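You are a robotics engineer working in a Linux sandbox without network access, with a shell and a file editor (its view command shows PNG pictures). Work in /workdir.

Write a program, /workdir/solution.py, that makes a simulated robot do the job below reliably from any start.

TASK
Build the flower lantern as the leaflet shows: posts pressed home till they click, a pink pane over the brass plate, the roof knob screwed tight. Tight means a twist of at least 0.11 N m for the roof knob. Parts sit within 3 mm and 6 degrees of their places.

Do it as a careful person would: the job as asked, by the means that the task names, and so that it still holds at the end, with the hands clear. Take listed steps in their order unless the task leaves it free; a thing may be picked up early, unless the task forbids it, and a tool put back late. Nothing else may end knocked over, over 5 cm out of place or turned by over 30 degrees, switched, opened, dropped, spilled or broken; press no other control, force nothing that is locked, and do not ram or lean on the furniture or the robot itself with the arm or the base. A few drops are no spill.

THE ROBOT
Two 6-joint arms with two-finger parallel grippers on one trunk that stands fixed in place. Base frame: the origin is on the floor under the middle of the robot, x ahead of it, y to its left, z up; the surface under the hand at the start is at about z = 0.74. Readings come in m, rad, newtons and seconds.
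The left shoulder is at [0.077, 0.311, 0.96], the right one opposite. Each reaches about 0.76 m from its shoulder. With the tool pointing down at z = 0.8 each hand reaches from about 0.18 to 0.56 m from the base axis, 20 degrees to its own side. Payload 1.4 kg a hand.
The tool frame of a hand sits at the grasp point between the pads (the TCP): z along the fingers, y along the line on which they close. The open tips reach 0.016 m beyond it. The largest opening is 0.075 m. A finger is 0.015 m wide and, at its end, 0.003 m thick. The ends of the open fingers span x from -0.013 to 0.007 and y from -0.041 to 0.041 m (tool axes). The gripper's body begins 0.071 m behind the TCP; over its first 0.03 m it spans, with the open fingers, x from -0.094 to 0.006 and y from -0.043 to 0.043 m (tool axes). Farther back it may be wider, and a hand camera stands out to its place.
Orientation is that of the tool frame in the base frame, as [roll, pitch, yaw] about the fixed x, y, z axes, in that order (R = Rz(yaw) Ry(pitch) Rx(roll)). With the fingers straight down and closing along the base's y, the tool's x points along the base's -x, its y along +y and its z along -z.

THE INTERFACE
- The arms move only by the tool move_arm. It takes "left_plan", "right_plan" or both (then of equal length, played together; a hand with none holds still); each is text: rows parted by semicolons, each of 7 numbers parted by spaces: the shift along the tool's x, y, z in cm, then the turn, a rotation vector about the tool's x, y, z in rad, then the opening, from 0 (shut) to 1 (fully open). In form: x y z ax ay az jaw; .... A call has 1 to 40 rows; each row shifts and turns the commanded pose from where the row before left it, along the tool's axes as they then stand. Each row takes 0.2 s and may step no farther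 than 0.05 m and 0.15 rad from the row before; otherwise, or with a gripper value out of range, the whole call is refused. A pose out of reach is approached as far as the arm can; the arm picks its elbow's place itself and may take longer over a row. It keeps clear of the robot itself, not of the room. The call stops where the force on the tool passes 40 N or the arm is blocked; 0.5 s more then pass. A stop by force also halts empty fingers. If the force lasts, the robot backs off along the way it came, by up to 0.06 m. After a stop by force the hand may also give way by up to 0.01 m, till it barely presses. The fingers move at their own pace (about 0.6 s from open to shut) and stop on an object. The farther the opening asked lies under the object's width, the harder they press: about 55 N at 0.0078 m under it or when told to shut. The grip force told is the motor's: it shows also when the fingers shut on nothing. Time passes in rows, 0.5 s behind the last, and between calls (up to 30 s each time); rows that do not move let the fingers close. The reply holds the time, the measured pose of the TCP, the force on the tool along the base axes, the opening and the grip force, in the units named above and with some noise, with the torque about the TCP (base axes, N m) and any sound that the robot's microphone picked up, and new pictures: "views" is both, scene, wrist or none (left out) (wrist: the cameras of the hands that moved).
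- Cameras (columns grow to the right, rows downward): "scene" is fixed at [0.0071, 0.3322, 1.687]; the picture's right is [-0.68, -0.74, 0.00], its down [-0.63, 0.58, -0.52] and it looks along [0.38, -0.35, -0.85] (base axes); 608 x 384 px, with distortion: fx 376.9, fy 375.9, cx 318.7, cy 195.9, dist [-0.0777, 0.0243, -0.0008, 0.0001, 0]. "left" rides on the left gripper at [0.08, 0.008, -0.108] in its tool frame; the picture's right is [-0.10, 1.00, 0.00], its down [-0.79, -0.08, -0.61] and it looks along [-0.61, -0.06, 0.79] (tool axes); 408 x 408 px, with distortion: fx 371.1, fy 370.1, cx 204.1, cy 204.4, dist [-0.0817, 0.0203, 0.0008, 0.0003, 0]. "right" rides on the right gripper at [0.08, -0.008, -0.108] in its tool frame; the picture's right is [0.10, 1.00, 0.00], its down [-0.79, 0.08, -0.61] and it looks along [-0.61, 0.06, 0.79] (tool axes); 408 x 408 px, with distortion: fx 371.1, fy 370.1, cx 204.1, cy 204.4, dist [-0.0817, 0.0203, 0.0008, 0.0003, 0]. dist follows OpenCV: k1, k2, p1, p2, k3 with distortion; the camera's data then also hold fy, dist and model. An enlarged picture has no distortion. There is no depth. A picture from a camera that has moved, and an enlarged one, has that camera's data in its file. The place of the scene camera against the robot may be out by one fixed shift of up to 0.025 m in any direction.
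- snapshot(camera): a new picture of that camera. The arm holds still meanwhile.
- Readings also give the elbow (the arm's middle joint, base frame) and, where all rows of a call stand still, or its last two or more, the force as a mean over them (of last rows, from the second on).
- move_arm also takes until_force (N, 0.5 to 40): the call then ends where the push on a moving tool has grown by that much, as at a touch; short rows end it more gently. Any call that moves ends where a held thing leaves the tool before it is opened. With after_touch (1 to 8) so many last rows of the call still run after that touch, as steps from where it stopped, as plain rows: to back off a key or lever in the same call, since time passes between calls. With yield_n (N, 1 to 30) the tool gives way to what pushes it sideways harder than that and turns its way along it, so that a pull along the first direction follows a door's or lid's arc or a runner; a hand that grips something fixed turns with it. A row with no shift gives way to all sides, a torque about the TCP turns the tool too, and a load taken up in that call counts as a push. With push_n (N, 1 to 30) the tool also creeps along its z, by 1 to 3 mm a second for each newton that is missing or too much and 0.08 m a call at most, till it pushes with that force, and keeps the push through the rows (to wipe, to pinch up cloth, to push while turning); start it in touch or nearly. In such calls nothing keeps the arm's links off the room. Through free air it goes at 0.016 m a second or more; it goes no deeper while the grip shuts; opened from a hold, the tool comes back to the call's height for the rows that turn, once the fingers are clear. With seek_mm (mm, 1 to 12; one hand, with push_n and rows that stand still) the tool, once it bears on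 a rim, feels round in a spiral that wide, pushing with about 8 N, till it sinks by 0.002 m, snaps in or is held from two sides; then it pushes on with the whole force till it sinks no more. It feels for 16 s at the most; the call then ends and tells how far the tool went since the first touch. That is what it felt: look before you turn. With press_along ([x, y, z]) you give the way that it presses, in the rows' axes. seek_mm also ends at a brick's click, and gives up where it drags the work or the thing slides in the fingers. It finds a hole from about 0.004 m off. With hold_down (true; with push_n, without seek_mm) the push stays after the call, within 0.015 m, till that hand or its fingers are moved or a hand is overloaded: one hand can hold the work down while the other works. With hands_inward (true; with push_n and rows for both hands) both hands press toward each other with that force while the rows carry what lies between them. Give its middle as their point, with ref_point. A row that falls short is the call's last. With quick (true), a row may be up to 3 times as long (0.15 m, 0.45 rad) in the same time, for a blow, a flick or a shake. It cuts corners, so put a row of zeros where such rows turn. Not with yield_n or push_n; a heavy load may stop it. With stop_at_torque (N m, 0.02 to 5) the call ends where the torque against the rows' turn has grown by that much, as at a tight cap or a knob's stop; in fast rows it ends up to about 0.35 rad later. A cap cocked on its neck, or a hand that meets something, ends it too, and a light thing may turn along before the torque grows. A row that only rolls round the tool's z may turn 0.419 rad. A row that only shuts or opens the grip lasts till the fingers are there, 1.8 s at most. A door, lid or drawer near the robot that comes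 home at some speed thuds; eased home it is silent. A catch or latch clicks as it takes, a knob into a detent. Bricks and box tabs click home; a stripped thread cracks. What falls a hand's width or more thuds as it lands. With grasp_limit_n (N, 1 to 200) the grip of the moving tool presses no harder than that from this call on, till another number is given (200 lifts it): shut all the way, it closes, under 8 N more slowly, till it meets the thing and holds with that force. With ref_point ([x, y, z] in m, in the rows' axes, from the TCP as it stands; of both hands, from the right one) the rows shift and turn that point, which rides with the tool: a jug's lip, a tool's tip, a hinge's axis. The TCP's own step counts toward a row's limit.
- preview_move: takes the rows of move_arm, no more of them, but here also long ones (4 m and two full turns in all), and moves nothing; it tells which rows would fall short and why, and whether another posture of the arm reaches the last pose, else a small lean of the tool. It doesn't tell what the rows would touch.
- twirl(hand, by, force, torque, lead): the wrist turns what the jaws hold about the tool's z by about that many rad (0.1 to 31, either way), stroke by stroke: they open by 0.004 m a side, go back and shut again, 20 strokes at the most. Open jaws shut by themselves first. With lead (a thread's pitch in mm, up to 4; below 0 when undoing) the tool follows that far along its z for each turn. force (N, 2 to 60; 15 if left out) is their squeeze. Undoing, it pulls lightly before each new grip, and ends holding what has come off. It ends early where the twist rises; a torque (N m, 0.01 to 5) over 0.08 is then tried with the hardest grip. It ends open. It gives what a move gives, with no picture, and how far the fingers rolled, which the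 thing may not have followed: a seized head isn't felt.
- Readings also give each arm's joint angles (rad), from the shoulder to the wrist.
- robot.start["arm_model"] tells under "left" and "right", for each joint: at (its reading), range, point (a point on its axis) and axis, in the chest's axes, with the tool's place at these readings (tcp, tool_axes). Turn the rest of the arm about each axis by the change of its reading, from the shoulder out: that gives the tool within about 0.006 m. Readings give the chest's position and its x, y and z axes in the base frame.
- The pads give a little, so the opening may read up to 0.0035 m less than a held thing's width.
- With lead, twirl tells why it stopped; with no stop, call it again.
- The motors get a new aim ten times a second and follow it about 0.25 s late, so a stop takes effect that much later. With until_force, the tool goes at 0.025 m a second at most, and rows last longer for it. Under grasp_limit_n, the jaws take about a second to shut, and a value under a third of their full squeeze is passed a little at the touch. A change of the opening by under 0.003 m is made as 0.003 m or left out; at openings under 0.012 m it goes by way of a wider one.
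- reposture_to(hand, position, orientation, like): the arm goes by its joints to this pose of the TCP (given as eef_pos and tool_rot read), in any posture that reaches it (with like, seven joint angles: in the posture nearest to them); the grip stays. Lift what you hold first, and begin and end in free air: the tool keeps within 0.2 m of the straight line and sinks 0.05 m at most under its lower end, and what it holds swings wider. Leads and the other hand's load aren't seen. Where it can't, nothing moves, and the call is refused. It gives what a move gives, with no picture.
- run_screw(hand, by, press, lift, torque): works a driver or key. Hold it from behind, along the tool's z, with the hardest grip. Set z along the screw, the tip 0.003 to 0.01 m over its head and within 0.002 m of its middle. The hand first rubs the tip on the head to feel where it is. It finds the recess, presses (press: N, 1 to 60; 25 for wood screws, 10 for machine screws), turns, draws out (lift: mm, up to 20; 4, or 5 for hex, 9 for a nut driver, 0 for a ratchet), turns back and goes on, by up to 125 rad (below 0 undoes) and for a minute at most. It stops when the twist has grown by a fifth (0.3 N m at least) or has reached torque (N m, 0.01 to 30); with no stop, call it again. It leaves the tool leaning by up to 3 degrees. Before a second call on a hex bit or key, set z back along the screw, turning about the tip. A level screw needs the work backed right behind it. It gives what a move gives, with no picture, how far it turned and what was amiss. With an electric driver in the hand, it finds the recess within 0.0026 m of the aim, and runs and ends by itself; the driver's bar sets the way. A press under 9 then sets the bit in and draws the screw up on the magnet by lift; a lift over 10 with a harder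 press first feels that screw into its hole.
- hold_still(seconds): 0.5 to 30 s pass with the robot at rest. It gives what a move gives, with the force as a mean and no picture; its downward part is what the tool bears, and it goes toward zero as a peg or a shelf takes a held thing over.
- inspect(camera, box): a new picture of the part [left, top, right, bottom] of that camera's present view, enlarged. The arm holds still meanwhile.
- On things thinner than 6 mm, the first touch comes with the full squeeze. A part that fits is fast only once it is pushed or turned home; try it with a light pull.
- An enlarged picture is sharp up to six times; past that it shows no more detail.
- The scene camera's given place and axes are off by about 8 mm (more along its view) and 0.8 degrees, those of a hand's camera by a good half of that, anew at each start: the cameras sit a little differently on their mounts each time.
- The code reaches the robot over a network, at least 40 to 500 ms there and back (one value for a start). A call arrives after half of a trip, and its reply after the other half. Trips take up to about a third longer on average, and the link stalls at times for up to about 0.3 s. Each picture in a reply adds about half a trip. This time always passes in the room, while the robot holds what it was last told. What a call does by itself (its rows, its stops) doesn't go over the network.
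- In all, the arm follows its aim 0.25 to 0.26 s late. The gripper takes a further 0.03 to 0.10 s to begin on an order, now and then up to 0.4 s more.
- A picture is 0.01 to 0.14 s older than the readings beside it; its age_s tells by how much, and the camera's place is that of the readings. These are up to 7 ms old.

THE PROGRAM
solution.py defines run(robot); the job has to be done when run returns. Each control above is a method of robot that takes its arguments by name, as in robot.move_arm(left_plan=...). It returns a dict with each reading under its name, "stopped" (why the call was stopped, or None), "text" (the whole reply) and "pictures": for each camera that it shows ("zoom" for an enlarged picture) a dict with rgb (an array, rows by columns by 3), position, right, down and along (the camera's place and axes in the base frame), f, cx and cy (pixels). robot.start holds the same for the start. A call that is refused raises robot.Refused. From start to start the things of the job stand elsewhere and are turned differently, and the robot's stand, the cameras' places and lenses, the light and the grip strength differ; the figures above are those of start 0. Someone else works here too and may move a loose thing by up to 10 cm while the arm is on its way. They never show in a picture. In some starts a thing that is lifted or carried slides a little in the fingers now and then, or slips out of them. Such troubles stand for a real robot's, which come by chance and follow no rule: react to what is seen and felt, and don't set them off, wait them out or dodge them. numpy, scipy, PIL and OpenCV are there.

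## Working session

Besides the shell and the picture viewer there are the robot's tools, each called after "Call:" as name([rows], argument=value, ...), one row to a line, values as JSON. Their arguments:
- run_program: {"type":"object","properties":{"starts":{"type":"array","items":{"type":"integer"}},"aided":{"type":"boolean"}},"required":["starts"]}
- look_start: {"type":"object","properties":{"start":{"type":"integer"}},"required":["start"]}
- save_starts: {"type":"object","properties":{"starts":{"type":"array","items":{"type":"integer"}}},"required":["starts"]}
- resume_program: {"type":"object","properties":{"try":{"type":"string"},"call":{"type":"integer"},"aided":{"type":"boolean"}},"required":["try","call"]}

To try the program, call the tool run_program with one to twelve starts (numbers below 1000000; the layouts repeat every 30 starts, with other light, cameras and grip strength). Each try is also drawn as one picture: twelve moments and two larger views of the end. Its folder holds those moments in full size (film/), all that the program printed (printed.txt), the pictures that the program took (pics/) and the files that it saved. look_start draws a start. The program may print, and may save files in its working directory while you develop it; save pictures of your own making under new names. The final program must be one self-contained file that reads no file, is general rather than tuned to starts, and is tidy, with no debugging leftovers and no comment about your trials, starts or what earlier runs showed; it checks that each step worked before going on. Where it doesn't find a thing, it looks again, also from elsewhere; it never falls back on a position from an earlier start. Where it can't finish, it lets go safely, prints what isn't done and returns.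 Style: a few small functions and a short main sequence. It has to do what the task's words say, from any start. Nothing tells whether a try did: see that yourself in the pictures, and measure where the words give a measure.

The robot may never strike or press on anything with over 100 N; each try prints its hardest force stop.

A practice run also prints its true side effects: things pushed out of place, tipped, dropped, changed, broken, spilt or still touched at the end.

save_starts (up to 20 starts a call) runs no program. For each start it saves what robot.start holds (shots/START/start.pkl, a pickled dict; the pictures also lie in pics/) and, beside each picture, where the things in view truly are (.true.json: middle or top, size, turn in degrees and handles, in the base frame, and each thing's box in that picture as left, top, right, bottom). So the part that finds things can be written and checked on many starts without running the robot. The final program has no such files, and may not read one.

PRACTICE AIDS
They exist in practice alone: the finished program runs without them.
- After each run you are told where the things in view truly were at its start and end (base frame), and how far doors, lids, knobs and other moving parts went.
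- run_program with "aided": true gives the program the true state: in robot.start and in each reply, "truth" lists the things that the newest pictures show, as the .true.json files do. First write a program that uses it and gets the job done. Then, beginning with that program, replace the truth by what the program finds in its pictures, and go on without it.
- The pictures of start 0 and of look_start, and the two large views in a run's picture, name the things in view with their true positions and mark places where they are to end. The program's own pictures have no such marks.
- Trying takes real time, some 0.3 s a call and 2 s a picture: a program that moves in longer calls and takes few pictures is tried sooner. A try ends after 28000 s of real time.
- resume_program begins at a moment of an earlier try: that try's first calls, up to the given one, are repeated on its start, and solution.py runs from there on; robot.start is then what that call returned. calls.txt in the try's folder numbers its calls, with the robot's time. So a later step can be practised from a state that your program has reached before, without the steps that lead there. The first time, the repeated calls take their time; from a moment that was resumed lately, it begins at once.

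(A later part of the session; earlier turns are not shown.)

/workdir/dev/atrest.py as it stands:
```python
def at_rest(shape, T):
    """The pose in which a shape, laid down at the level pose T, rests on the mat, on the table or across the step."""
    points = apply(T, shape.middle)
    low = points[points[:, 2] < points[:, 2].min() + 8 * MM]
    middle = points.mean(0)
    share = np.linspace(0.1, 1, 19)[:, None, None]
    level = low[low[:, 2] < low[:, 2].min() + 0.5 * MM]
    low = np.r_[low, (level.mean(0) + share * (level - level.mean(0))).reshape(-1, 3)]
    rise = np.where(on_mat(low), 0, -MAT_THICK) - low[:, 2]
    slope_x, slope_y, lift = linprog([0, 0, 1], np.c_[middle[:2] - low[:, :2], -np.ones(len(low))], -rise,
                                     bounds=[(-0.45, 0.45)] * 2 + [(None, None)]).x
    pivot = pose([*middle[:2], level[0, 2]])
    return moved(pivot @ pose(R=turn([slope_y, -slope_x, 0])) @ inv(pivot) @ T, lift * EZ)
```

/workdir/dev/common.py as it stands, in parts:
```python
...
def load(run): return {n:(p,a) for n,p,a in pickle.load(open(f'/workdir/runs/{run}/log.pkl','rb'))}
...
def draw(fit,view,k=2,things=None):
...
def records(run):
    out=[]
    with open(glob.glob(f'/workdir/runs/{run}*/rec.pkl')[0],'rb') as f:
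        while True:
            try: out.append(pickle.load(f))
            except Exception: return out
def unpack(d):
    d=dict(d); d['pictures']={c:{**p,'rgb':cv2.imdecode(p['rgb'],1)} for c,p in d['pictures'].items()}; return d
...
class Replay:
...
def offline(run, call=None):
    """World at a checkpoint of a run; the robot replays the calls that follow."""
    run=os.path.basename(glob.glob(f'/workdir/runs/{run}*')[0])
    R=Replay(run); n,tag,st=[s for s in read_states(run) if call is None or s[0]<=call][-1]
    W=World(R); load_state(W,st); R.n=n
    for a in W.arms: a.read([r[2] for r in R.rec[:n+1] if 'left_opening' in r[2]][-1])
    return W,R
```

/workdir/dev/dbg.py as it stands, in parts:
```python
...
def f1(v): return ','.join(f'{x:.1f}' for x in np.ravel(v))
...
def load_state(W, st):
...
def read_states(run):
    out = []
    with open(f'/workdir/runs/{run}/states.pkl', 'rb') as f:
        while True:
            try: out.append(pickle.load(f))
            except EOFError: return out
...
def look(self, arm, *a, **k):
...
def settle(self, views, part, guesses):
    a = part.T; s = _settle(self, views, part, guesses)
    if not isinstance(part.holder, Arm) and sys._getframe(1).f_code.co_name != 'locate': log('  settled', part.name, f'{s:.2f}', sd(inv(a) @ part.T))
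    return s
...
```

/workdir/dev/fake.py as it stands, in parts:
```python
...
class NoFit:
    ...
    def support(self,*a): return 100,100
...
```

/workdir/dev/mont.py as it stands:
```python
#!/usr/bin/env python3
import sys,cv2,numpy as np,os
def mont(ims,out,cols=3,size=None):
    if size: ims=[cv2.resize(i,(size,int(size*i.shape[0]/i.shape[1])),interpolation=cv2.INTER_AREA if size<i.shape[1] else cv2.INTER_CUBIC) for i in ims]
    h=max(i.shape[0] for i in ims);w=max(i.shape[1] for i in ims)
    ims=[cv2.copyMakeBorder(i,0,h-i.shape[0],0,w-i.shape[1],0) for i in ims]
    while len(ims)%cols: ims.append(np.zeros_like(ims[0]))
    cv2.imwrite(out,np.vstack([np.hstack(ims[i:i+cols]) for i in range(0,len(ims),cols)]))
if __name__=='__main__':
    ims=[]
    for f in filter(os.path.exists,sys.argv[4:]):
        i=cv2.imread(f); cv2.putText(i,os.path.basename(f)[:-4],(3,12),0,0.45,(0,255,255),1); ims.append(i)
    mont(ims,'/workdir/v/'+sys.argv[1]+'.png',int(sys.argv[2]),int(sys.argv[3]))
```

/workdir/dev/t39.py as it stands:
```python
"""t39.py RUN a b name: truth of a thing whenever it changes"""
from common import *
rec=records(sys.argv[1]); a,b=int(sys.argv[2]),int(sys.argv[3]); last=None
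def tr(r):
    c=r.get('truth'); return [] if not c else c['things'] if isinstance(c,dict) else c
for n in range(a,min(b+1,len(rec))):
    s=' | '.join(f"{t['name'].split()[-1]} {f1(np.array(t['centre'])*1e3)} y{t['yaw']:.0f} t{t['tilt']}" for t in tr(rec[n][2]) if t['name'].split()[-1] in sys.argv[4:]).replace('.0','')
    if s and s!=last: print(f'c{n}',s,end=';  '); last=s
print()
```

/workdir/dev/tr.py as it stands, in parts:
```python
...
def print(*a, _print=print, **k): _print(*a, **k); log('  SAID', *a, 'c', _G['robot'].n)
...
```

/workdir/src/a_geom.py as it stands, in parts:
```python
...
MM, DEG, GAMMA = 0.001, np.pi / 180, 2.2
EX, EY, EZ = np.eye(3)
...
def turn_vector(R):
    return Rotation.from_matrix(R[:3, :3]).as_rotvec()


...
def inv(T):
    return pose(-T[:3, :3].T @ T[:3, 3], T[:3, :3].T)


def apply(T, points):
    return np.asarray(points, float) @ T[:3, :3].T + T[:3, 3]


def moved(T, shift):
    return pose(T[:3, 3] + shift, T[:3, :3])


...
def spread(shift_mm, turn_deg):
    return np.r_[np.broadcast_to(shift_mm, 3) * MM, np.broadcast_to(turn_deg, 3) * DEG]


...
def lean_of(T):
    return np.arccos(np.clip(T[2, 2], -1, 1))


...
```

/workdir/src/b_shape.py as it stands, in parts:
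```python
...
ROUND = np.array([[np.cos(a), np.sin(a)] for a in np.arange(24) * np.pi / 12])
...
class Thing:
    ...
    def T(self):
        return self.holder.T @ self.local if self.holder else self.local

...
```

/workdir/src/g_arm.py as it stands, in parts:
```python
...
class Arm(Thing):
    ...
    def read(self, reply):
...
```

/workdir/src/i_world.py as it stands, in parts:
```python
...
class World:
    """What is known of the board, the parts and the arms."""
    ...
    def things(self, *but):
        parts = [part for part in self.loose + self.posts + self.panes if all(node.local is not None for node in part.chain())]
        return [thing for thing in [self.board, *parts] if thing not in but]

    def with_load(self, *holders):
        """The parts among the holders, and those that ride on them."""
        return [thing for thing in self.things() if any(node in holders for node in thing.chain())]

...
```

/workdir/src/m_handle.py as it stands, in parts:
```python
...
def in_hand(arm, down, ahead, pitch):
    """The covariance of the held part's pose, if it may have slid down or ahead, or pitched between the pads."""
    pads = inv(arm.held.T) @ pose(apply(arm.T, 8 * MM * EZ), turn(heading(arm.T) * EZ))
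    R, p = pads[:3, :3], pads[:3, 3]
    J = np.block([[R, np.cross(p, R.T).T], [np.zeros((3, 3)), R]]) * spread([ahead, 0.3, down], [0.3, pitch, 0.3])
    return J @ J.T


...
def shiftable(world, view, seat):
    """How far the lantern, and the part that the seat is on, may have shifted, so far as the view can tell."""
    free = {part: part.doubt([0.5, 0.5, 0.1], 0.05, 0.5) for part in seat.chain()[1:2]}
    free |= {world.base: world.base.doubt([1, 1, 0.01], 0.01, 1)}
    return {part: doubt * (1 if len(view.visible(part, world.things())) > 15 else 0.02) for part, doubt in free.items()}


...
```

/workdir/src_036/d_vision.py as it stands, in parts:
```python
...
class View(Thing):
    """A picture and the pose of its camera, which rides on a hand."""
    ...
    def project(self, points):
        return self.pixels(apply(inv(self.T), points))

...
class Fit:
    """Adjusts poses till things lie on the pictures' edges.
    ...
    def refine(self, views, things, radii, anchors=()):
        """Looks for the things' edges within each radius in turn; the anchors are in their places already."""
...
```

View /workdir/v/a1.png

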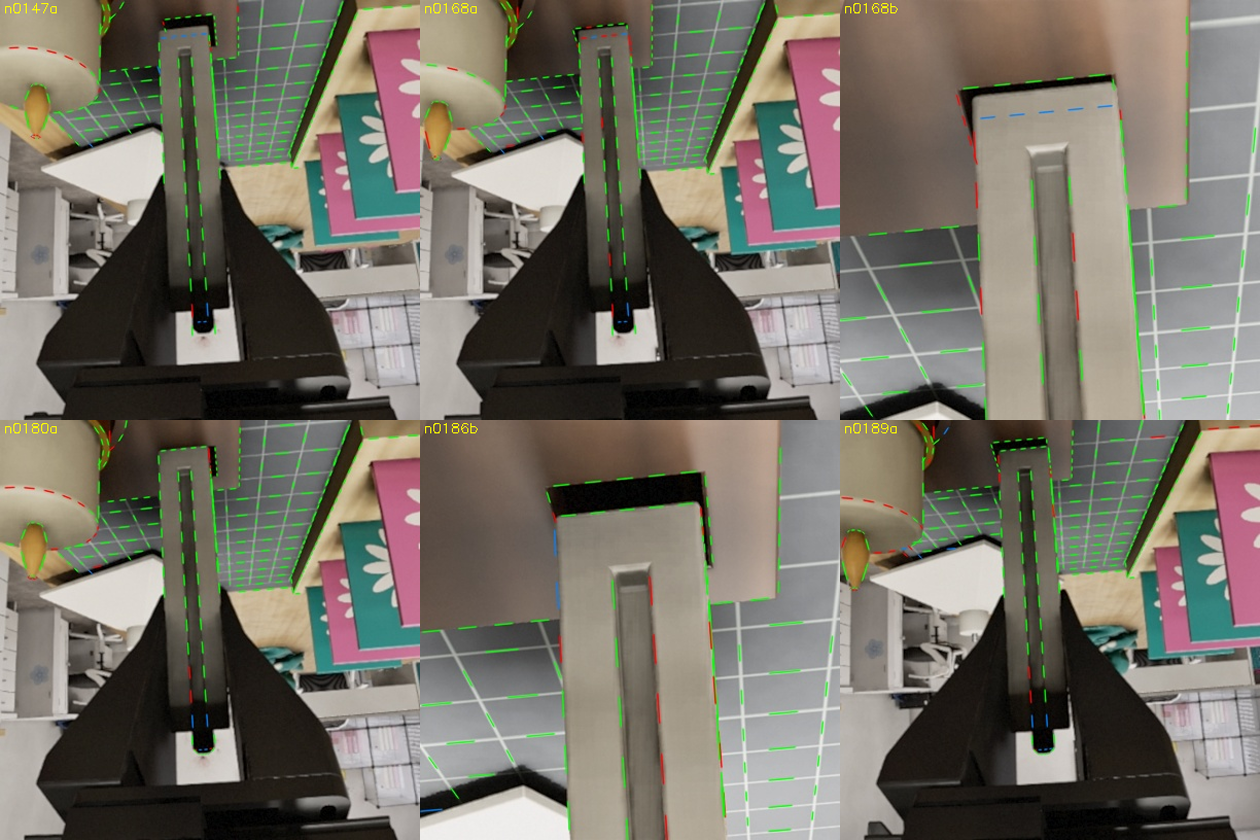

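```bash
cd /workdir/dev; cat > t46.py <<'E'
"""t46.py RUNGLOB: held part's estimate against truth at the look after each look"""
from common import *
def tr(r):
    c=r.get('truth'); return [] if not c else c['things'] if isinstance(c,dict) else c
H={'post':59,'pane':49,'cup':10,'candle':30.5,'frame':5.5,'roof':35,'knob':14,'base':15}
for g in sys.argv[1:]:
  for d in sorted(glob.glob(f'/workdir/runs/{g}*')):
    run=os.path.basename(d); rec=records(run)
    if len(rec)<50: continue
    R=Replay(run); W=World(R)
    o=next(np.array(t['centre']) for r in rec for t in tr(r[2]) if t['name']=='lantern base'); o[2]=.748
    out=[]; last=None
    for n,tag,st in read_states(run):
        if tag!='look': continue
        load_state(W,st)
        for a in W.arms:
            p=a.held
            if p is None or p.holder is not a: continue
            a.read([r[2] for r in rec[:n+1] if 'left_opening' in r[2]][-1])
            c=apply(p.T,H[p.name]*MM*EZ)
            ts=[t for t in tr(rec[n][2]) if t['name'].split()[-1]==p.name]
            if not ts or lean_of(p.T)>.5: continue
            t=min(ts,key=lambda t:np.linalg.norm(np.array(t['centre'])-o-c))
            e=(np.array(t['centre'])-o-c)/MM
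            if np.linalg.norm(e)>25: continue
            if abs(e[2])>2.4 or abs(t['tilt']-lean_of(p.T)/DEG)>2.2:
                k=(p.name,a.side[0])
                if k==last and len(out[-1])>150: continue
                if k!=last: out.append(f'{p.name} {a.side[0]}:')
                out[-1]+=f" c{n} {e[2]:.0f}/{t['tilt']-lean_of(p.T)/DEG:.0f}"; last=k
    print(run,' ; '.join(out))
E
python3 t46.py 035 036 042 043 | cut -c1-420
```

```text
035_start61 
035_start66 
036_start100 knob l: c268 0/3 ; pane r: c549 -7/-0 c551 -7/-0 c553 -6/-0 c555 -6/-0 c557 -6/-0 c559 -6/-0 c561 -6/-0 c563 -6/-0 c565 -6/-0 c567 -6/-0 c569 -6/-0 c571 -6/-0 c573 -6/-0 c577 -11/-0
036_start109 
036_start60 pane r: c543 -3/-3 c551 -3/1
036_start62 
036_start63 
036_start65 pane r: c563 -7/1
036_start72 
036_start73 
036_start74 
036_start82 
036_start87 pane r: c407 -5/-0 c417 -3/1
036_start88 
042_start100 knob r: c168 -1/4 ; post l: c219 -1/-2
042_start87 candle r: c87 0/3 c94 0/3 ; pane r: c340 -4/1 c345 -3/1 c349 -3/1 c353 -3/1 c356 -3/-1 c360 -4/2
043_start109 post r: c190 -1/3
043_start62 knob r: c584 3/1 c594 -1/3 c597 -2/-3
043_start63 candle r: c93 -1/3 c96 0/3 ; post l: c147 -4/-0 c152 -4/-0 c159 -3/-0 c163 -4/-0 c168 -4/-0 c171 -4/-0 c180 -2/-3 c186 -1/3 c189 2/3 c195 -1/3 c206 -1/3 c217 -1/3 c220 2/2 c237 -0/3
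043_start65 cup r: c70 3/1 ; post l: c138 -3/1 c255 -0/-3 ; pane r: c356 -4/1 c361 -4/1 c369 -5/1 c376 -4/1 c380 -4/1 c383 -5/1 c387 -4/1
043_start69 
043_start72 post l: c353 -2/-3
043_start73 candle r: c86 -0/3 c89 1/3 ; knob r: c109 1/3 c570 0/3 c573 -0/3 c576 -0/3
043_start77 cup r: c45 4/2 c49 3/3 c52 4/2
043_start82 cup r: c49 1/2 c52 0/3 c55 1/3 ; pane r: c502 3/-0 c512 3/1 c517 3/-0 c521 3/1 c525 3/1 c529 3/1 c537 3/-0 c541 3/-1 c543 3/-1 c545 3/-1 c549 3/-0 c559 2/9 c564 2/9 c572 1/9 c576 2/9 c584 2/9
043_start88 
```

```bash
cd /workdir/dev; cat > t47.py <<'E'
"""t47.py RUN call: scores of slide hypotheses for the held part in the picture of that call"""
from common import *
def at(run,c):
    W,R=offline(run,c); arm=next(a for a in W.arms if a.held)
    k=next(k for k in range(c,0,-1) if R.rec[k][0]=='snapshot')
    return W,arm,View(unpack(R.rec[k][2])['pictures'][arm.side],arm.mount,arm)
if __name__=='__main__':
  ims=[]
  for spec in sys.argv[1:]:
    run,c=spec.split(':'); W,arm,view=at(run,int(c)); p=arm.held; l0=p.local
    down=inv(arm.T)[:3,:3]@-EZ; out=[]
    for d in (0,2,4,6,8):
        p.local=moved(l0,d*MM*down)
        fit=Fit({p:in_hand(arm,.7,.3,.3)},W.things()).refine([view],[p],(5,3,2.5))
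        out.append(f"{d}: %d/%d"%fit.support(p)+f" {(inv(l0)@p.local)[2,3]/MM:.1f}")
        if d in(0,4): ims.append(draw(fit,view,1.5))
    print(spec,p.name,' | '.join(out))
  cv2.imwrite('/workdir/v/a1.png',np.vstack([np.hstack(ims[i:i+2]) for i in range(0,min(len(ims),4),2)]))
E
python3 t47.py 043_start63:147 043_start65:356 043_start65:138 042_start87:340 036_start100:549 036_start87:407 043_start63:152 043_start69:160 043_start73:400 2>&1 | tail -12
```

```text
042_start87:340 pane 0: 51/54 -0.1 | 2: 50/54 -1.9 | 4: 50/55 -4.1 | 6: 46/52 -6.0 | 8: 43/50 -8.0
036_start100:549 pane 0: 26/54 0.0 | 2: 23/54 -1.9 | 4: 20/54 -3.9 | 6: 19/54 -5.9 | 8: 25/55 -7.8
036_start87:407 pane 0: 49/54 0.0 | 2: 47/54 -2.0 | 4: 48/55 -4.0 | 6: 46/55 -6.0 | 8: 48/53 -8.0
043_start63:152 post 0: 57/70 0.0 | 2: 60/84 -2.3 | 4: 71/88 -3.7 | 6: 58/83 -6.0 | 8: 58/81 -8.1
Traceback (most recent call last):
  File "/workdir/dev/t47.py", line 10, in <module>
    run,c=spec.split(':'); W,arm,view=at(run,int(c)); p=arm.held; l0=p.local
                                      ~~^^^^^^^^^^^^
  File "/workdir/dev/t47.py", line 4, in at
    W,R=offline(run,c); arm=next(a for a in W.arms if a.held)
                            ~~~~^^^^^^^^^^^^^^^^^^^^^^^^^^^^^
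StopIteration
```

View /workdir/v/a1.png

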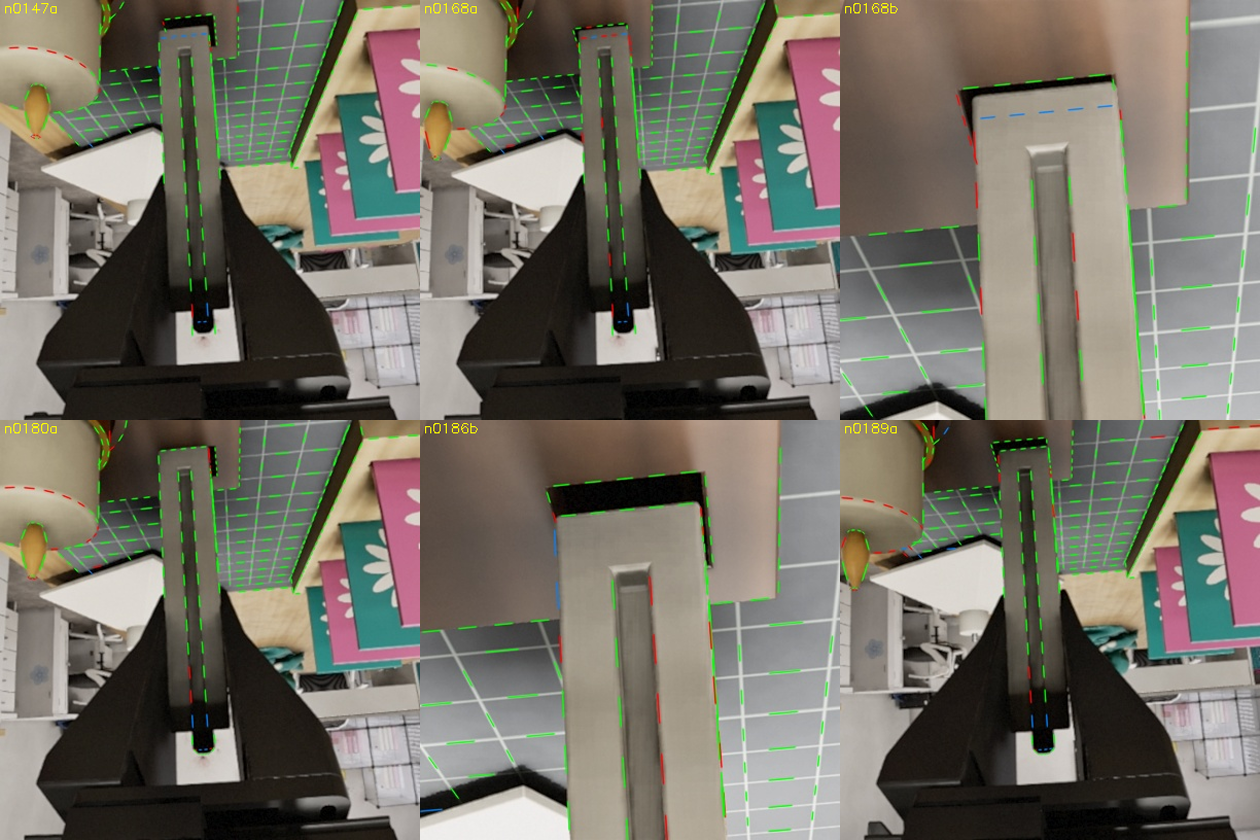

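```bash
cd /workdir/dev; cat > t48.py <<'E'
"""collects held-part pictures whose estimate agrees with the truth"""
from common import *
def tr(r):
    c=r.get('truth'); return [] if not c else c['things'] if isinstance(c,dict) else c
H={'post':59,'pane':49,'cup':10,'candle':30.5,'frame':5.5,'roof':35,'knob':14,'base':15}
S=[]
for g in sys.argv[1:]:
  for d in sorted(glob.glob(f'/workdir/runs/{g}*')):
    run=os.path.basename(d); rec=records(run)
    if len(rec)<300: continue
    R=Replay(run); W=World(R)
    o=next(np.array(t['centre']) for r in rec for t in tr(r[2]) if t['name']=='lantern base'); o[2]=.748
    cnt=0
    for n,tag,st in read_states(run):
        if tag!='look': continue
        load_state(W,st)
        a=next((a for a in W.arms if a.held and a.held.holder is a),None)
        if a is None: cnt=0; continue
        if rec[n][0]!='snapshot' or a.side not in rec[n][2]['pictures']: continue
        cnt+=1
        if cnt!=2: continue
        p=a.held; last=[r[2] for r in rec[:n+1] if 'left_opening' in r[2]][-1]; a.read(last)
        c=apply(p.T,H[p.name]*MM*EZ)
        ts=[t for t in tr(rec[n][2]) if t['name'].split()[-1]==p.name]
        if not ts or lean_of(p.T)>.5: continue
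        t=min(ts,key=lambda t:np.linalg.norm(np.array(t['centre'])-o-c)); e=(np.array(t['centre'])-o-c)/MM
        S.append(dict(run=run,n=n,st=st,pic=rec[n][2]['pictures'][a.side],last={k:v for k,v in last.items() if k not in('pictures','truth')},e=e,tilt=t['tilt']-lean_of(p.T)/DEG,name=p.name))
pickle.dump(S,open('held.pkl','wb')); print(len(S))
E
python3 t48.py 035 036 042 043
cat > t49.py <<'E'
"""slides the model of the held part up by d and sees whether follow_hold brings it back"""
from common import *
import collections
S=pickle.load(open('held.pkl','rb')); W=World(Replay('043_start69'))
def setup(s):
    load_state(W,s['st']); a=next(a for a in W.arms if a.held); a.read(s['last'])
    return a,View({**s['pic'],'rgb':cv2.imdecode(s['pic']['rgb'],1)},a.mount,a)
def test(fn,ds=(0,2,4,7),sel=S,verbose=False):
    D=collections.defaultdict(list); t0=time.time()
    for s in sel:
        if abs(s['e'][2])>2 or abs(s['tilt'])>2: continue
        a,view=setup(s); p=a.held; l0=p.local; T0=p.T
        for d in ds:
            p.local=inv(a.T)@moved(T0,d*MM*EZ); fn(W,a,view)
            e=apply(p.T,p.foot.mean(0))-apply(T0,p.foot.mean(0)); ang=np.linalg.norm(turn_vector(inv(T0)@p.T)[:2])/DEG
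            k='ok' if np.linalg.norm(e)<1.5*MM and ang<1.5 else 'miss' if np.linalg.norm(e-d*MM*EZ)<1.5*MM and ang<1.5 else 'bad'
            D[s['name'],d].append(k)
            if verbose and k=='bad': print('   ',s['run'],s['n'],s['name'],d,e/MM,round(ang,1))
    for name in dict.fromkeys(k[0] for k in D):
        print(f'{name:7}',' | '.join(f"{d}: "+'/'.join(str(D[name,d].count(k)) for k in('ok','miss','bad')) for d in ds))
    print('t',round(time.time()-t0))
if __name__=='__main__': test(follow_hold,sel=S[::2])
E
python3 t49.py
```

```text
255
cup     0: 12/0/0 | 2: 10/0/2 | 4: 10/0/2 | 7: 1/2/9
post    0: 42/0/0 | 2: 28/13/1 | 4: 9/28/5 | 7: 0/38/4
pane    0: 38/0/0 | 2: 3/34/1 | 4: 2/31/5 | 7: 0/34/4
frame   0: 8/0/0 | 2: 8/0/0 | 4: 8/0/0 | 7: 1/0/7
knob    0: 6/0/0 | 2: 6/0/0 | 4: 6/0/0 | 7: 6/0/0
candle  0: 6/0/0 | 2: 5/0/1 | 4: 4/0/2 | 7: 0/0/6
roof    0: 8/0/0 | 2: 8/0/0 | 4: 8/0/0 | 7: 4/2/2
t 28
```

```bash
cd /workdir/dev; cat > t50.py <<'E'
from t49 import *
def evidence(fit,view,part,T_slide,boost):
    tot=0
    for e in fit.edges:
        pts=apply(e.thing.T,e.points)
        sens=np.abs(((view.project(pts-MM*EZ)-view.project(pts))*e.normal).sum(1))
        w=1+boost*np.minimum(sens,1.5)
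        tot+=(w*np.where(np.abs(e.miss)<1,1,-1)).sum()
    return tot
def make(boost,h1,h2,step=2,wide=True):
    def fn(world,arm,view):
        part,before,tried=arm.held,arm.held.local,[]
        down=-EZ@arm.T[:3,:3]*MM
        slips=[(0,.3,.2,4,0)]+[(d,1,.3,5,h1) for d in np.arange(step,10.1,step)]+([(0,3,4,16,h2),(0,8,10,40,h2+2)] if wide else [])
        for d,sd_,pitch,radius,handicap in slips:
            part.local=moved(before,d*down)
            fit=Fit({part:in_hand(arm,sd_,sd_/4,pitch)},world.things()).refine([view],world.with_load(part),np.geomspace(radius,2.5,3 if radius>8 else 2))
            tried.append((evidence(fit,view,part,None,boost)-handicap,part.local))
        part.local=max(tried,key=lambda e:e[0])[1]
    return fn
if __name__=='__main__':
    for a in eval(sys.argv[1]):
        print(a); test(make(*a),ds=(0,3,5,7),sel=S[::2])
E
python3 t50.py "[(0,3,14)]" > /tmp/o1 & python3 t50.py "[(2,6,30)]" > /tmp/o2; wait; cat /tmp/o1 /tmp/o2
```

```text
(0, 3, 14)
cup     0: 12/0/0 | 3: 12/0/0 | 5: 12/0/0 | 7: 12/0/0
post    0: 42/0/0 | 3: 37/4/1 | 5: 36/2/4 | 7: 34/4/4
pane    0: 37/0/1 | 3: 29/8/1 | 5: 27/7/4 | 7: 32/0/6
frame   0: 8/0/0 | 3: 8/0/0 | 5: 8/0/0 | 7: 8/0/0
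knob    0: 6/0/0 | 3: 6/0/0 | 5: 6/0/0 | 7: 6/0/0
candle  0: 6/0/0 | 3: 6/0/0 | 5: 6/0/0 | 7: 6/0/0
roof    0: 8/0/0 | 3: 8/0/0 | 5: 8/0/0 | 7: 8/0/0
t 39
(2, 6, 30)
cup     0: 11/0/1 | 3: 11/0/1 | 5: 11/0/1 | 7: 11/0/1
post    0: 41/0/1 | 3: 39/0/3 | 5: 38/1/3 | 7: 37/2/3
pane    0: 38/0/0 | 3: 34/4/0 | 5: 32/4/2 | 7: 33/2/3
frame   0: 8/0/0 | 3: 8/0/0 | 5: 8/0/0 | 7: 8/0/0
knob    0: 6/0/0 | 3: 6/0/0 | 5: 6/0/0 | 7: 6/0/0
candle  0: 6/0/0 | 3: 6/0/0 | 5: 6/0/0 | 7: 6/0/0
roof    0: 8/0/0 | 3: 8/0/0 | 5: 8/0/0 | 7: 8/0/0
t 38
```

```bash
cd /workdir/dev; cat > t51.py <<'E'
from t50 import *
a=eval(sys.argv[1]); test(make(*a),ds=(0,3,6),sel=S[int(sys.argv[2])::2],verbose=True)
E
python3 t51.py "(0,2.5,18)" 0 > /tmp/o1 & python3 t51.py "(0,2.5,18)" 1 > /tmp/o2; wait; cat /tmp/o1 /tmp/o2
```

```text
    035_start61 330 pane 6 [ 0.03 -0.02  1.89] 0.1
    035_start66 388 pane 0 [-0.05  0.02 -2.03] 0.0
    035_start66 388 pane 6 [-0.09 -0.08  3.98] 0.1
    035_start66 472 pane 6 [-0.05 -0.06  3.82] 0.0
    036_start65 450 pane 6 [-0.03 -0.12  1.74] 0.1
    036_start74 327 pane 6 [ 0.03 -0.16  1.73] 0.1
    036_start82 446 pane 6 [-0.03  0.13 -4.14] 0.1
    036_start87 333 pane 6 [ 0.01 -0.16  1.84] 0.1
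    042_start100 483 pane 6 [ 0.08 -0.1   1.57] 0.1
    042_start87 381 pane 6 [-0.1  -0.02  1.69] 0.1
    042_start87 459 pane 6 [-0.11 -0.    1.63] 0.0
    043_start109 149 post 6 [ 0.01 -0.08  1.92] 0.1
    043_start62 479 pane 6 [-0.16 -0.05  1.92] 0.1
    043_start72 231 post 6 [-0.02 -0.03  1.88] 0.0
    043_start72 520 pane 6 [-0.09 -0.01  1.86] 0.1
    043_start73 153 post 3 [ 0.04 -0.02 -3.32] 0.1
    043_start73 153 post 6 [ 0.05  0.1  -3.15] 0.1
    043_start73 425 pane 3 [-0.1   0.01 -3.07] 0.0
    043_start82 274 post 0 [ 0.02 -0.07 -3.95] 0.1
    043_start82 274 post 6 [ 0.02 -0.07 -3.95] 0.1
cup     0: 12/0/0 | 3: 12/0/0 | 6: 12/0/0
post    0: 41/0/1 | 3: 37/4/1 | 6: 36/2/4
pane    0: 37/0/1 | 3: 31/6/1 | 6: 25/1/12
frame   0: 8/0/0 | 3: 8/0/0 | 6: 8/0/0
knob    0: 6/0/0 | 3: 6/0/0 | 6: 6/0/0
candle  0: 6/0/0 | 3: 6/0/0 | 6: 6/0/0
roof    0: 8/0/0 | 3: 8/0/0 | 6: 8/0/0
t 32
    035_start61 430 pane 0 [ -0.01  -0.03 -10.02] 0.0
    035_start66 437 pane 0 [-0.11 -0.02 -5.9 ] 0.0
    035_start66 437 pane 6 [ 0.04 -0.07  1.6 ] 0.1
    036_start60 441 pane 6 [-0.15  0.    3.59] 0.1
    036_start60 524 pane 6 [-0.07 -0.11  3.54] 0.0
    036_start62 303 post 0 [-0.03 -0.34 -2.86] 0.2
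    036_start62 303 post 6 [-0.03 -0.34 -2.86] 0.2
    036_start65 501 pane 6 [-0.13  0.03  1.66] 0.1
    036_start74 379 pane 6 [-0.04 -0.14  3.93] 0.1
    042_start87 422 pane 6 [0.07 0.02 3.88] 0.1
    043_start62 587 knob 3 [ 0.01 -0.02 -7.16] 0.0
    043_start63 445 post 6 [ 0.03 -0.04  2.13] 0.0
    043_start69 356 pane 0 [-0.06 -0.01 -3.91] 0.0
    043_start69 356 pane 6 [-0.    0.    1.99] 0.1
    043_start72 380 post 6 [ 0.   -0.01  4.01] 0.0
    043_start72 470 pane 6 [ 0.01 -0.12  1.85] 0.1
    043_start73 462 pane 0 [-0.02  0.1  -3.75] 0.0
    043_start73 462 pane 6 [-0.08 -0.09  3.79] 0.1
    043_start82 397 pane 3 [-0.04  0.05 -3.01] 0.0
candle  0: 13/0/0 | 3: 13/0/0 | 6: 13/0/0
post    0: 41/0/1 | 3: 41/1/0 | 6: 38/1/3
pane    0: 33/0/4 | 3: 26/10/1 | 6: 26/2/9
roof    0: 8/0/0 | 3: 8/0/0 | 6: 8/0/0
cup     0: 6/0/0 | 3: 6/0/0 | 6: 6/0/0
frame   0: 9/0/0 | 3: 9/0/0 | 6: 9/0/0
knob    0: 8/0/0 | 3: 7/0/1 | 6: 8/0/0
t 31
```

```bash
cd /workdir/dev; sed -n 1,129p ../src/b_shape.py | grep -v '^$' | head -75; python3 t51.py "(2,7,36)" 0 > /tmp/o1 & python3 t51.py "(2,7,36)" 1 > /tmp/o2; wait; cat /tmp/o1 /tmp/o2 | grep -v " [36] \["
```

```text
# ---------------------------------------------------------------- shapes of the things
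CREASE, OUTLINE, CORNER, RULING = range(4)
SQUARE = np.array([[1.0, 1], [-1, 1], [-1, -1], [1, -1]])
ROUND = np.array([[np.cos(a), np.sin(a)] for a in np.arange(24) * np.pi / 12])
class Shape:
    """Short pieces of a thing's edges, and convex blocks that hide what is behind them. Built in mm."""
    def __init__(self):
        self.rows, self.blocks = [], []
    def line(self, a, b, face1=EZ, face2=EZ, kind=CREASE, piece=6):
        a, b = np.array(a, float), np.array(b, float)
        n = max(1, round(np.linalg.norm(b - a) / piece))
        for i in range(n):
            middle = a + (b - a) * (i + 0.5) / n
            self.rows.append(np.r_[middle * MM, (b - a) / (2 * n) * MM, face1, face2, kind])
    def surface(self, outline, profile, at=(0, 0), piece=6, smooth=False):
        """Sweeps a profile of (half width, height) round an outline; the material is on the profile's left."""
        rings = [np.c_[outline * width + at, np.full(len(outline), z)] for width, z in profile]
        faces = [unit(np.cross(np.roll(a + b, -1, 0) - a - b, b - a)) for a, b in zip(rings, rings[1:])]
        for i in range(len(outline)):
            for k, face in enumerate(faces):
                if abs(face[i, 2]) < 0.99:
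                    kind = CREASE if len(outline) == 4 else OUTLINE
                    self.line(rings[k][i], rings[k + 1][i], face[i - 1], face[i], kind, piece)
            j = (i + 1) % len(outline)
            for k in range(1, len(faces)):
                one, two = faces[k - 1][i], faces[k][i]
                bulges = one @ (rings[k + 1][i] - rings[k][i]) < 0
                kind = OUTLINE if smooth or one @ two > 0.87 else CREASE if bulges else CORNER
                self.line(rings[k][i], rings[k][j], one, two, kind, piece)
    def block(self, outline, low, high, at=(0, 0)):
        outline = outline[::3] if len(outline) > 12 else outline
        a, b = (np.c_[outline * width + at, np.full(len(outline), z)] * MM for width, z in (low, high))
        normals = np.r_[unit(np.cross(np.roll(a + b, -1, 0) - a - b, b - a)), [-EZ, EZ]]
        self.blocks.append((normals, (normals * np.r_[a, a[:1], b[:1]]).sum(1)))
    def solid(self, outline, profile, at=(0, 0), piece=6, smooth=False):
        self.surface(outline, [(0, profile[0][1])] + profile + [(0, profile[-1][1])], at, piece, smooth)
        for low, high in zip(profile, profile[1:]):
            if high[1] > low[1]:
                self.block(outline, low, high, at)
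    def hole(self, outline, width, z, at=(0, 0), piece=6, face=EZ):
        ring = np.c_[outline * width + at, np.full(len(outline), z)]
        for a, b in zip(ring, np.roll(ring, -1, 0)):
            self.line(a, b, face, face, piece=piece)
    def hull(self, points):
        planes = np.unique(ConvexHull(np.array(points) * MM).equations.round(6), axis=0)
        self.blocks.append((planes[:, :3], -planes[:, 3]))
    def done(self):
        rows = np.array(self.rows).reshape(-1, 13)
        self.middle, self.half, self.face1, self.face2 = (rows[:, i:i + 3] for i in (0, 3, 6, 9))
        self.kind = rows[:, 12].astype(int)
        self.normals = np.concatenate([np.zeros((0, 3))] + [normals for normals, _ in self.blocks])
        self.offsets = np.concatenate([[]] + [offsets for _, offsets in self.blocks])
        self.firsts = np.cumsum([0] + [len(offsets) for _, offsets in self.blocks])[:-1]
        self.radius = np.linalg.norm(self.middle, axis=1).max() if len(rows) else np.inf
        return self
    def facing(self, eyes, index=slice(None)):
        """Which of the pieces show as edges from each of the eyes, given in the shape's own frame."""
        a, b = (eyes @ face[index].T - (face * self.middle)[index].sum(1) for face in (self.face1, self.face2))
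        return np.select([self.kind[index] == OUTLINE, self.kind[index] == CORNER],
                         [a * b < 0, np.minimum(a, b) > 0.01], np.maximum(a, b) > 0)
class Thing:
    """A shape at a pose, given in the board's frame or in that of its holder."""
    def __init__(self, shape, local, holder=None, name=""):
        self.shape, self.local, self.holder, self.name = shape, local, holder, name
    @property
    def T(self):
        return self.holder.T @ self.local if self.holder else self.local
    def chain(self):
        return [self] + (self.holder.chain() if self.holder else [])
def first_hit(eye, points, things):
    """For each point, the share of the way from the eye at which a block of one of the things begins, or else 1."""
    hit = np.ones(len(points))
    for thing in things:
        shape, back = thing.shape, inv(thing.T)
        if not shape.blocks:
    036_start60 85 cup 0 [-1.24  1.33  0.76] 0.5
cup     0: 11/0/1 | 3: 11/0/1 | 6: 11/0/1
post    0: 42/0/0 | 3: 40/0/2 | 6: 38/2/2
pane    0: 38/0/0 | 3: 32/6/0 | 6: 27/6/5
frame   0: 8/0/0 | 3: 8/0/0 | 6: 8/0/0
knob    0: 6/0/0 | 3: 6/0/0 | 6: 6/0/0
candle  0: 6/0/0 | 3: 6/0/0 | 6: 6/0/0
roof    0: 8/0/0 | 3: 8/0/0 | 6: 8/0/0
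t 29
    035_start61 430 pane 0 [-0.01 -0.   -8.05] 0.0
    036_start62 303 post 0 [ 0.1   1.84 -0.06] 1.7
    043_start69 356 pane 0 [-0.1  -0.02 -9.89] 0.1
candle  0: 13/0/0 | 3: 13/0/0 | 6: 12/0/1
post    0: 41/0/1 | 3: 41/0/1 | 6: 38/0/4
pane    0: 35/0/2 | 3: 30/7/0 | 6: 31/2/4
roof    0: 8/0/0 | 3: 8/0/0 | 6: 8/0/0
cup     0: 6/0/0 | 3: 6/0/0 | 6: 6/0/0
frame   0: 9/0/0 | 3: 9/0/0 | 6: 9/0/0
knob    0: 8/0/0 | 3: 8/0/0 | 6: 8/0/0
t 29
```

```bash
cd /workdir/dev; python3 t51.py "(0,6.5,18)" 0 > /tmp/o1 & python3 t51.py "(0,6.5,18)" 1 > /tmp/o2; wait; cat /tmp/o1 /tmp/o2 | grep -v "pane [36] \["
```

```text
    043_start109 149 post 6 [ 0.01 -0.08  1.92] 0.1
    043_start72 231 post 6 [-0.02 -0.03  1.88] 0.0
    043_start73 153 post 3 [ 0.04 -0.02 -3.32] 0.1
    043_start73 153 post 6 [ 0.05  0.1  -3.15] 0.1
cup     0: 12/0/0 | 3: 12/0/0 | 6: 12/0/0
post    0: 42/0/0 | 3: 35/6/1 | 6: 35/4/3
pane    0: 38/0/0 | 3: 18/19/1 | 6: 22/12/4
frame   0: 8/0/0 | 3: 8/0/0 | 6: 8/0/0
knob    0: 6/0/0 | 3: 6/0/0 | 6: 6/0/0
candle  0: 6/0/0 | 3: 6/0/0 | 6: 6/0/0
roof    0: 8/0/0 | 3: 8/0/0 | 6: 8/0/0
t 27
    036_start62 303 post 6 [-0.03 -0.34 -2.86] 0.2
    043_start63 445 post 6 [ 0.03 -0.04  2.13] 0.0
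    043_start72 380 post 6 [ 0.   -0.01  4.01] 0.0
    043_start73 462 pane 0 [-0.02  0.1  -3.75] 0.0
candle  0: 13/0/0 | 3: 13/0/0 | 6: 13/0/0
post    0: 42/0/0 | 3: 38/4/0 | 6: 38/1/3
pane    0: 36/0/1 | 3: 18/19/0 | 6: 21/8/8
roof    0: 8/0/0 | 3: 8/0/0 | 6: 8/0/0
cup     0: 6/0/0 | 3: 6/0/0 | 6: 6/0/0
frame   0: 9/0/0 | 3: 9/0/0 | 6: 9/0/0
knob    0: 8/0/0 | 3: 7/1/0 | 6: 7/1/0
t 28
```

```bash
cd /workdir/dev; ./around 043_start72 "SAID Trying again, as the post" 42 0 | head -34; python3 t39.py 043_start72 240 325 post base | sed 's/post 553,[0-9]*,807 y-90 t0//g; s/|//g; s/post //g; s/  */ /g' | cut -c1-1500
```

```text
  pushed 5 -1.6,-.1,-.9,-.2,.2,.3 -1.1,1.3,5.3
  sunk -1.6,-.1,-.9,-.2,.2,.3 -1.1,1.3,5.3
  n0213 release l board 177/187  -.7,-1.1,1.0,.1,.1,.1 | base 143/174 -.2,.1,0,0,0,-.1
  settled post .87 .9,.5,.5,.1,-.2,-.1
  FINAL post -.3,.3,0,0,0,.2
== post c 213 t 320.1
  chose left  tilt 30.0 -4.5,0,73.4 headings 0,-90.3
  n0214 pick l board 86/87  .1,-1.1,-.4,.2,0,0
  settled post .94 -.3,.2,.1,.1,-.2,.2
  n0222 pick l board 72/75  -.1,-.6,.1,.1,0,-.1 | post 36/53 -.4,-.3,.3,-.1,.3,.4
  picked True .0191 -1.3,-.1,.5,.2,-.6,.2
  n0226 watch l board 130/146  1.1,2.0,.2,-.2,.1,.1 | base 20/29 -.7,.6,0,0,0,.5 | post 49/61 0,0,-.1,0,0,0
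  n0231 watch l board 140/156  1.3,.5,.2,.1,.1,-.1 | base 51/63 -.1,-.5,0,0,0,-.3 | post 77/91 -.5,0,-.3,0,.4,0
  n0235 watch l board 141/156  .3,.1,-.2,0,.1,0 | base 36/59 .1,-.4,0,0,0,-.6 | post 76/87 0,0,0,0,0,0
  aligned -.4,.7,12.2,-.1,.4,.7 3.5,-5.8,-.7
  pushed 5 -.1,.5,7.7,0,.2,.7 1.7,.2,5.4
  n0238 watch l board 128/139  -.6,.6,-.6,-.1,-.1,0 | base 23/30 0,.2,0,0,0,.2 | post 52/63 0,0,0,0,0,0
  n0244 watch l board 132/146  1.4,.4,0,0,.3,-.1 | base 30/58 0,-.3,0,0,0,-.4 | post 75/86 .3,0,-.1,0,-.2,0
  n0247 watch l board 134/149  .2,-.1,0,0,0,0 | base 32/56 .2,.3,0,0,0,.3 | post 76/87 .2,.1,-.1,0,-.2,0
  n0256 watch l board 133/149  -.2,-.6,-.3,.2,0,0 | base 32/60 -.1,-.4,0,0,0,-.5 | post 77/87 .2,0,-.1,0,-.1,0
  aligned .8,.4,13.0,0,-.4,.6 -.4,-.4,1.4
  pushed 5 -.1,-.6,9.8,-.2,-.3,.5 1.6,-1.9,7.6
  n0259 watch l board 121/135  -.4,.5,-.3,-.1,-.1,0 | base 16/31 .1,0,0,0,0,-.2 | post 55/63 0,0,0,0,0,0
  SHIFTED -.7,.1,.7,0,.2,0
  n0267 watch l board 130/145  .8,.3,-.2,0,.2,-.1 | base 29/60 .1,-.1,0,0,0,0 | post 75/85 0,.1,0,0,0,0
  n0271 watch l board 126/143  .5,.1,0,0,.1,0 | base 28/58 -.1,.1,0,0,0,.1 | post 74/85 0,.1,0,0,0,0
  n0275 watch l board 128/145  .1,-.3,.1,.1,0,.1 | base 34/56 .1,.2,0,0,0,.4 | post 75/85 .1,.1,0,0,0,0
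  aligned .2,-.3,12.1,0,0,-.5 .2,-1.2,-1.5
  pushed 5 1.0,-.9,9.4,-.1,-.3,-.5 4.0,-4.6,7.0
  n0278 watch l board 115/130  -.3,.7,-.2,-.2,0,0 | base 15/32 -.3,0,0,0,0,-.5 | post 52/61 -.1,0,0,0,0,0
  n0284 watch l board 127/146  .4,-.1,-.2,0,.1,-.1 | base 30/56 .2,-.1,0,0,0,.2 | post 74/87 .1,.1,0,0,-.1,0
  n0290 watch l board 131/148  -.1,.4,-.4,0,-.1,0 | base 28/55 .1,-.4,0,0,0,-.2 | post 78/92 .1,0,0,0,-.1,0
  n0296 watch l board 133/149  1.4,-.2,.7,.1,.2,0 | base 23/50 -.1,.2,0,0,0,.7 | post 80/92 .1,0,0,0,0,0
  n0301 watch l board 136/151  -.2,-.2,-.1,0,0,.1 | base 34/59 .1,0,0,0,0,-.5 | post 80/93 0,0,0,0,0,0
c240 325,-205,830 y180 t1 416,-114,821 y180 t0 416,-204,821 y-90 t0 base 371,-159,763 y-90 t0; c241 325,-205,831 y180 t1 416,-114,821 y180 t0 416,-204,821 y-90 t0 base 371,-159,763 y-90 t0; c243 324,-205,830 y179 t1 416,-114,821 y180 t0 416,-204,821 y-90 t0 base 371,-159,763 y-90 t0; c246 323,-206,832 y179 t1 416,-114,821 y180 t0 416,-204,821 y-90 t0 base 371,-159,763 y-90 t0; c249 322,-206,833 y179 t1 416,-114,821 y180 t0 416,-204,821 y-90 t0 base 371,-159,763 y-90 t0; c250 324,-207,837 y179 t1 416,-114,821 y180 t0 416,-204,821 y-90 t0 base 371,-159,763 y-90 t0; c251 324,-206,836 y179 t0 416,-114,821 y180 t0 416,-204,821 y-90 t0 base 371,-159,763 y-90 t0; c252 323,-205,832 y179 t0 416,-114,821 y180 t0 416,-204,821 y-90 t0 base 371,-159,763 y-90 t0; c254 324,-207,834 y179 t1 416,-114,821 y180 t0 416,-204,821 y-90 t0 base 371,-159,763 y-90 t0; c255 324,-206,834 y179 t1 416,-114,821 y180 t0 416,-204,821 y-90 t0 base 371,-159,763 y-90 t0; c258 323,-205,831 y179 t0 416,-114,821 y180 t0 416,-204,821 y-90 t0 base 371,-159,763 y-90 t0; c262 324,-206,834 y179 t0 416,-114,821 y180 t0 416,-204,821 y-90 t0 base 371,-159,763 y-90 t0; c263 324,-205,833 y179 t0 416,-114,821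 y180 t0 416,-204,821 y-90 t0 base 371,-159,763 y-90 t0; c264 323,-203,831 y179 t0 416,-114,821 y180 t0 416,-204,821 y-90 t0 base 371,-159,763 y-90 t0; c265 323,-204,833 y179 t0 416,-114,821 y180 t0 416,-204,821 y-90 t0 base 371,-159,763 y-90 t0; c266 324,-204,833 y179 t0 416,-114,821 y180 t0 416,-204,821 y-90 t0 base 37
```

```bash
cd /workdir/dev; ./mont.py a1 3 420 ../runs/043_start72/n0231a.jpg ../runs/043_start72/n0231b.jpg ../runs/043_start72/n0247b.jpg ../runs/043_start72/n0271a.jpg ../runs/043_start72/n0271b.jpg ../runs/043_start72/n0296b.jpg
```

```text
(no output)
```

View /workdir/v/a1.png

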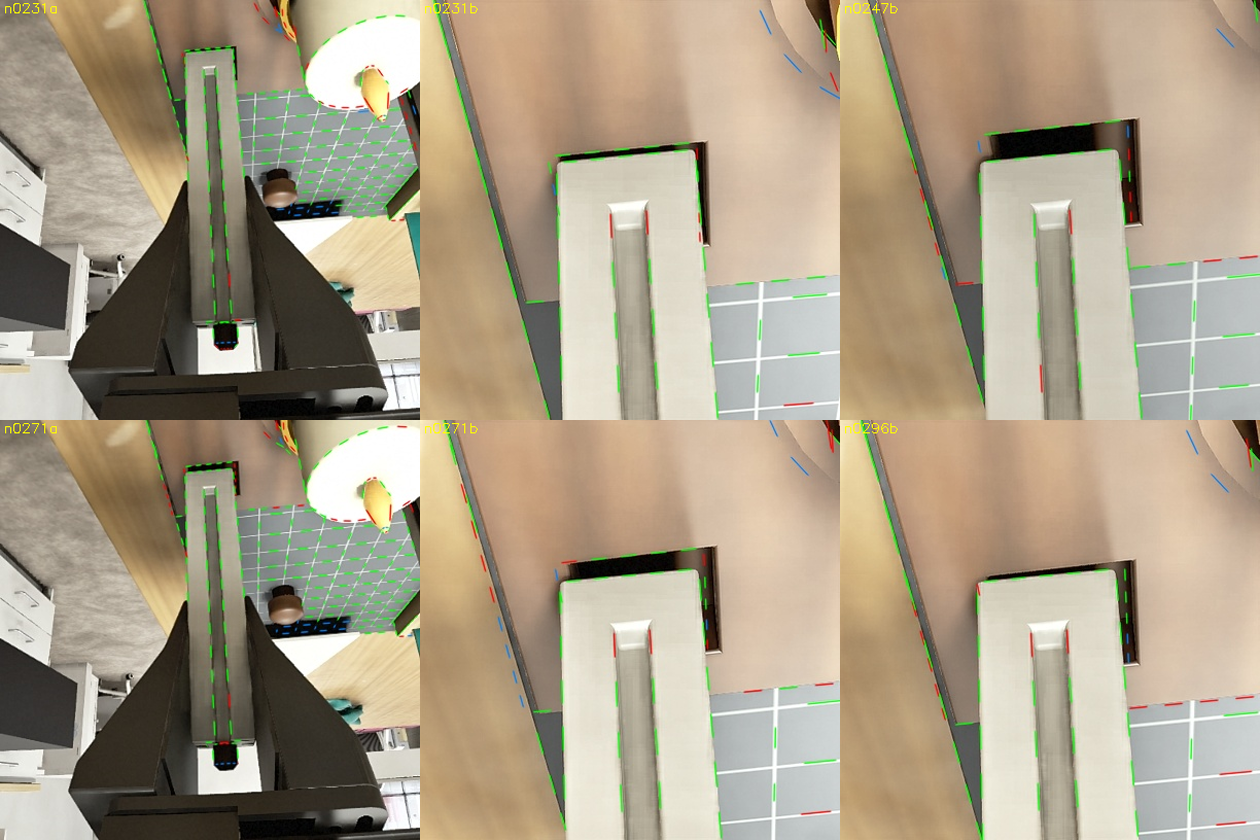

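```bash
cd /workdir/dev; cat > t52.py <<'E'
"""replays the close looks of runs and tries the base from several starts"""
from common import *
def tr(r):
    c=r.get('truth'); return [] if not c else c['things'] if isinstance(c,dict) else c
for g in sys.argv[1:]:
    run=os.path.basename(glob.glob(f'/workdir/runs/{g}*')[0]); R=Replay(run); rec=R.rec; W=World(R); t0=time.time(); N=0; out=[]
    o=next(np.array(t['centre']) for r in rec for t in tr(r[2]) if t['name']=='lantern base'); o[2]=.748
    for n,tag,st in read_states(run):
        if tag!='look' or n+1>=len(rec) or rec[n+1][0]!='inspect': continue
        load_state(W,st); R.n=n
        for a in W.arms: a.read([r[2] for r in rec[:n+1] if 'left_opening' in r[2]][-1])
        arm=next(a for a in W.arms if a.held); p=arm.held; view=View(unpack(rec[n][2])['pictures'][arm.side],arm.mount,arm)
        free=shiftable(W,view,p.seat)|{p:in_hand(arm,.3,.05,.3)}
        try: fit=W.look(arm,free,p,8,view)
        except Diverged: continue
        views=list(dict.fromkeys([view]+[e.view for e in fit.edges])); b0=W.base.local; s0=fit.support(W.base); N+=1
        shifts=np.r_[[[0,0]],1.5*ROUND[::4]]*MM
        sc=W.settle(views,W.base,[(moved(b0,[x,y,0]),free[W.base],3,20*np.hypot(x,y)) for x,y in shifts])
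        s1=Fit({W.base:spread(.001,.001)},W.things()).refine(views,[W.base],[3]).support(W.base)
        foot=apply(p.T,p.foot.mean(0)); d=(apply(W.base.T@inv(b0),foot)-foot)/MM
        tb=[np.array(t['centre'])-o for t in tr(rec[n][2]) if t['name']=='lantern base']
        if np.linalg.norm(d)>.6: out.append(f"c{n} {p.name} {s0[0]}/{s0[1]}>{s1[0]}/{s1[1]} {f1(d[:2])}"+(f" e{np.linalg.norm((tb[0]-b0[:3,3])[:2])/MM:.1f}>{np.linalg.norm((tb[0]-W.base.T[:3,3])[:2])/MM:.1f}" if tb else ''))
    print(run,N,f'{time.time()-t0:.0f}s',' ; '.join(out))
E
python3 t52.py 043_start72 043_start109 043_start69 > /tmp/o1 & python3 t52.py 043_start62 043_start77 043_start73 043_start65 > /tmp/o2; wait; cat /tmp/o1 /tmp/o2 | cut -c1-900
```

```text
043_start72 41 32s c231 post 51/63>56/57 1.7,0.0 e1.9>0.4 ; c244 post 30/58>56/56 2.1,-0.0 e1.9>0.4 ; c247 post 32/56>51/52 1.9,-0.0 e1.7>0.3 ; c256 post 33/60>54/56 2.2,-0.0 e2.0>0.4 ; c267 post 29/60>51/53 2.1,-0.0 e1.9>0.4 ; c271 post 28/58>42/51 1.9,-0.0 e2.0>0.6 ; c275 post 34/56>51/52 1.8,-0.0 e1.8>0.5 ; c284 post 30/56>49/51 2.0,-0.1 e1.9>0.5 ; c290 post 28/55>55/56 2.1,0.0 e2.0>0.6 ; c296 post 23/50>49/50 1.7,0.4 e2.1>0.5 ; c301 post 34/59>53/56 2.1,0.0 e2.0>0.5 ; c313 post 23/59>49/53 2.1,-0.0 e2.1>0.7 ; c317 post 24/61>52/54 2.2,0.0 e2.1>0.6
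043_start109 26 20s 
043_start69 26 21s 
043_start62 28 23s c267 post 28/70>62/69 1.1,-2.3 e1.9>0.1 ; c278 post 40/73>56/69 0.7,-1.6 e1.2>0.1
043_start77 29 24s 
043_start73 27 24s c552 roof 0/0>0/0 0.7,1.3 e0.3>1.6
043_start65 29 23s c142 post 21/54>39/42 0.5,-1.2 e1.2>0.2
```

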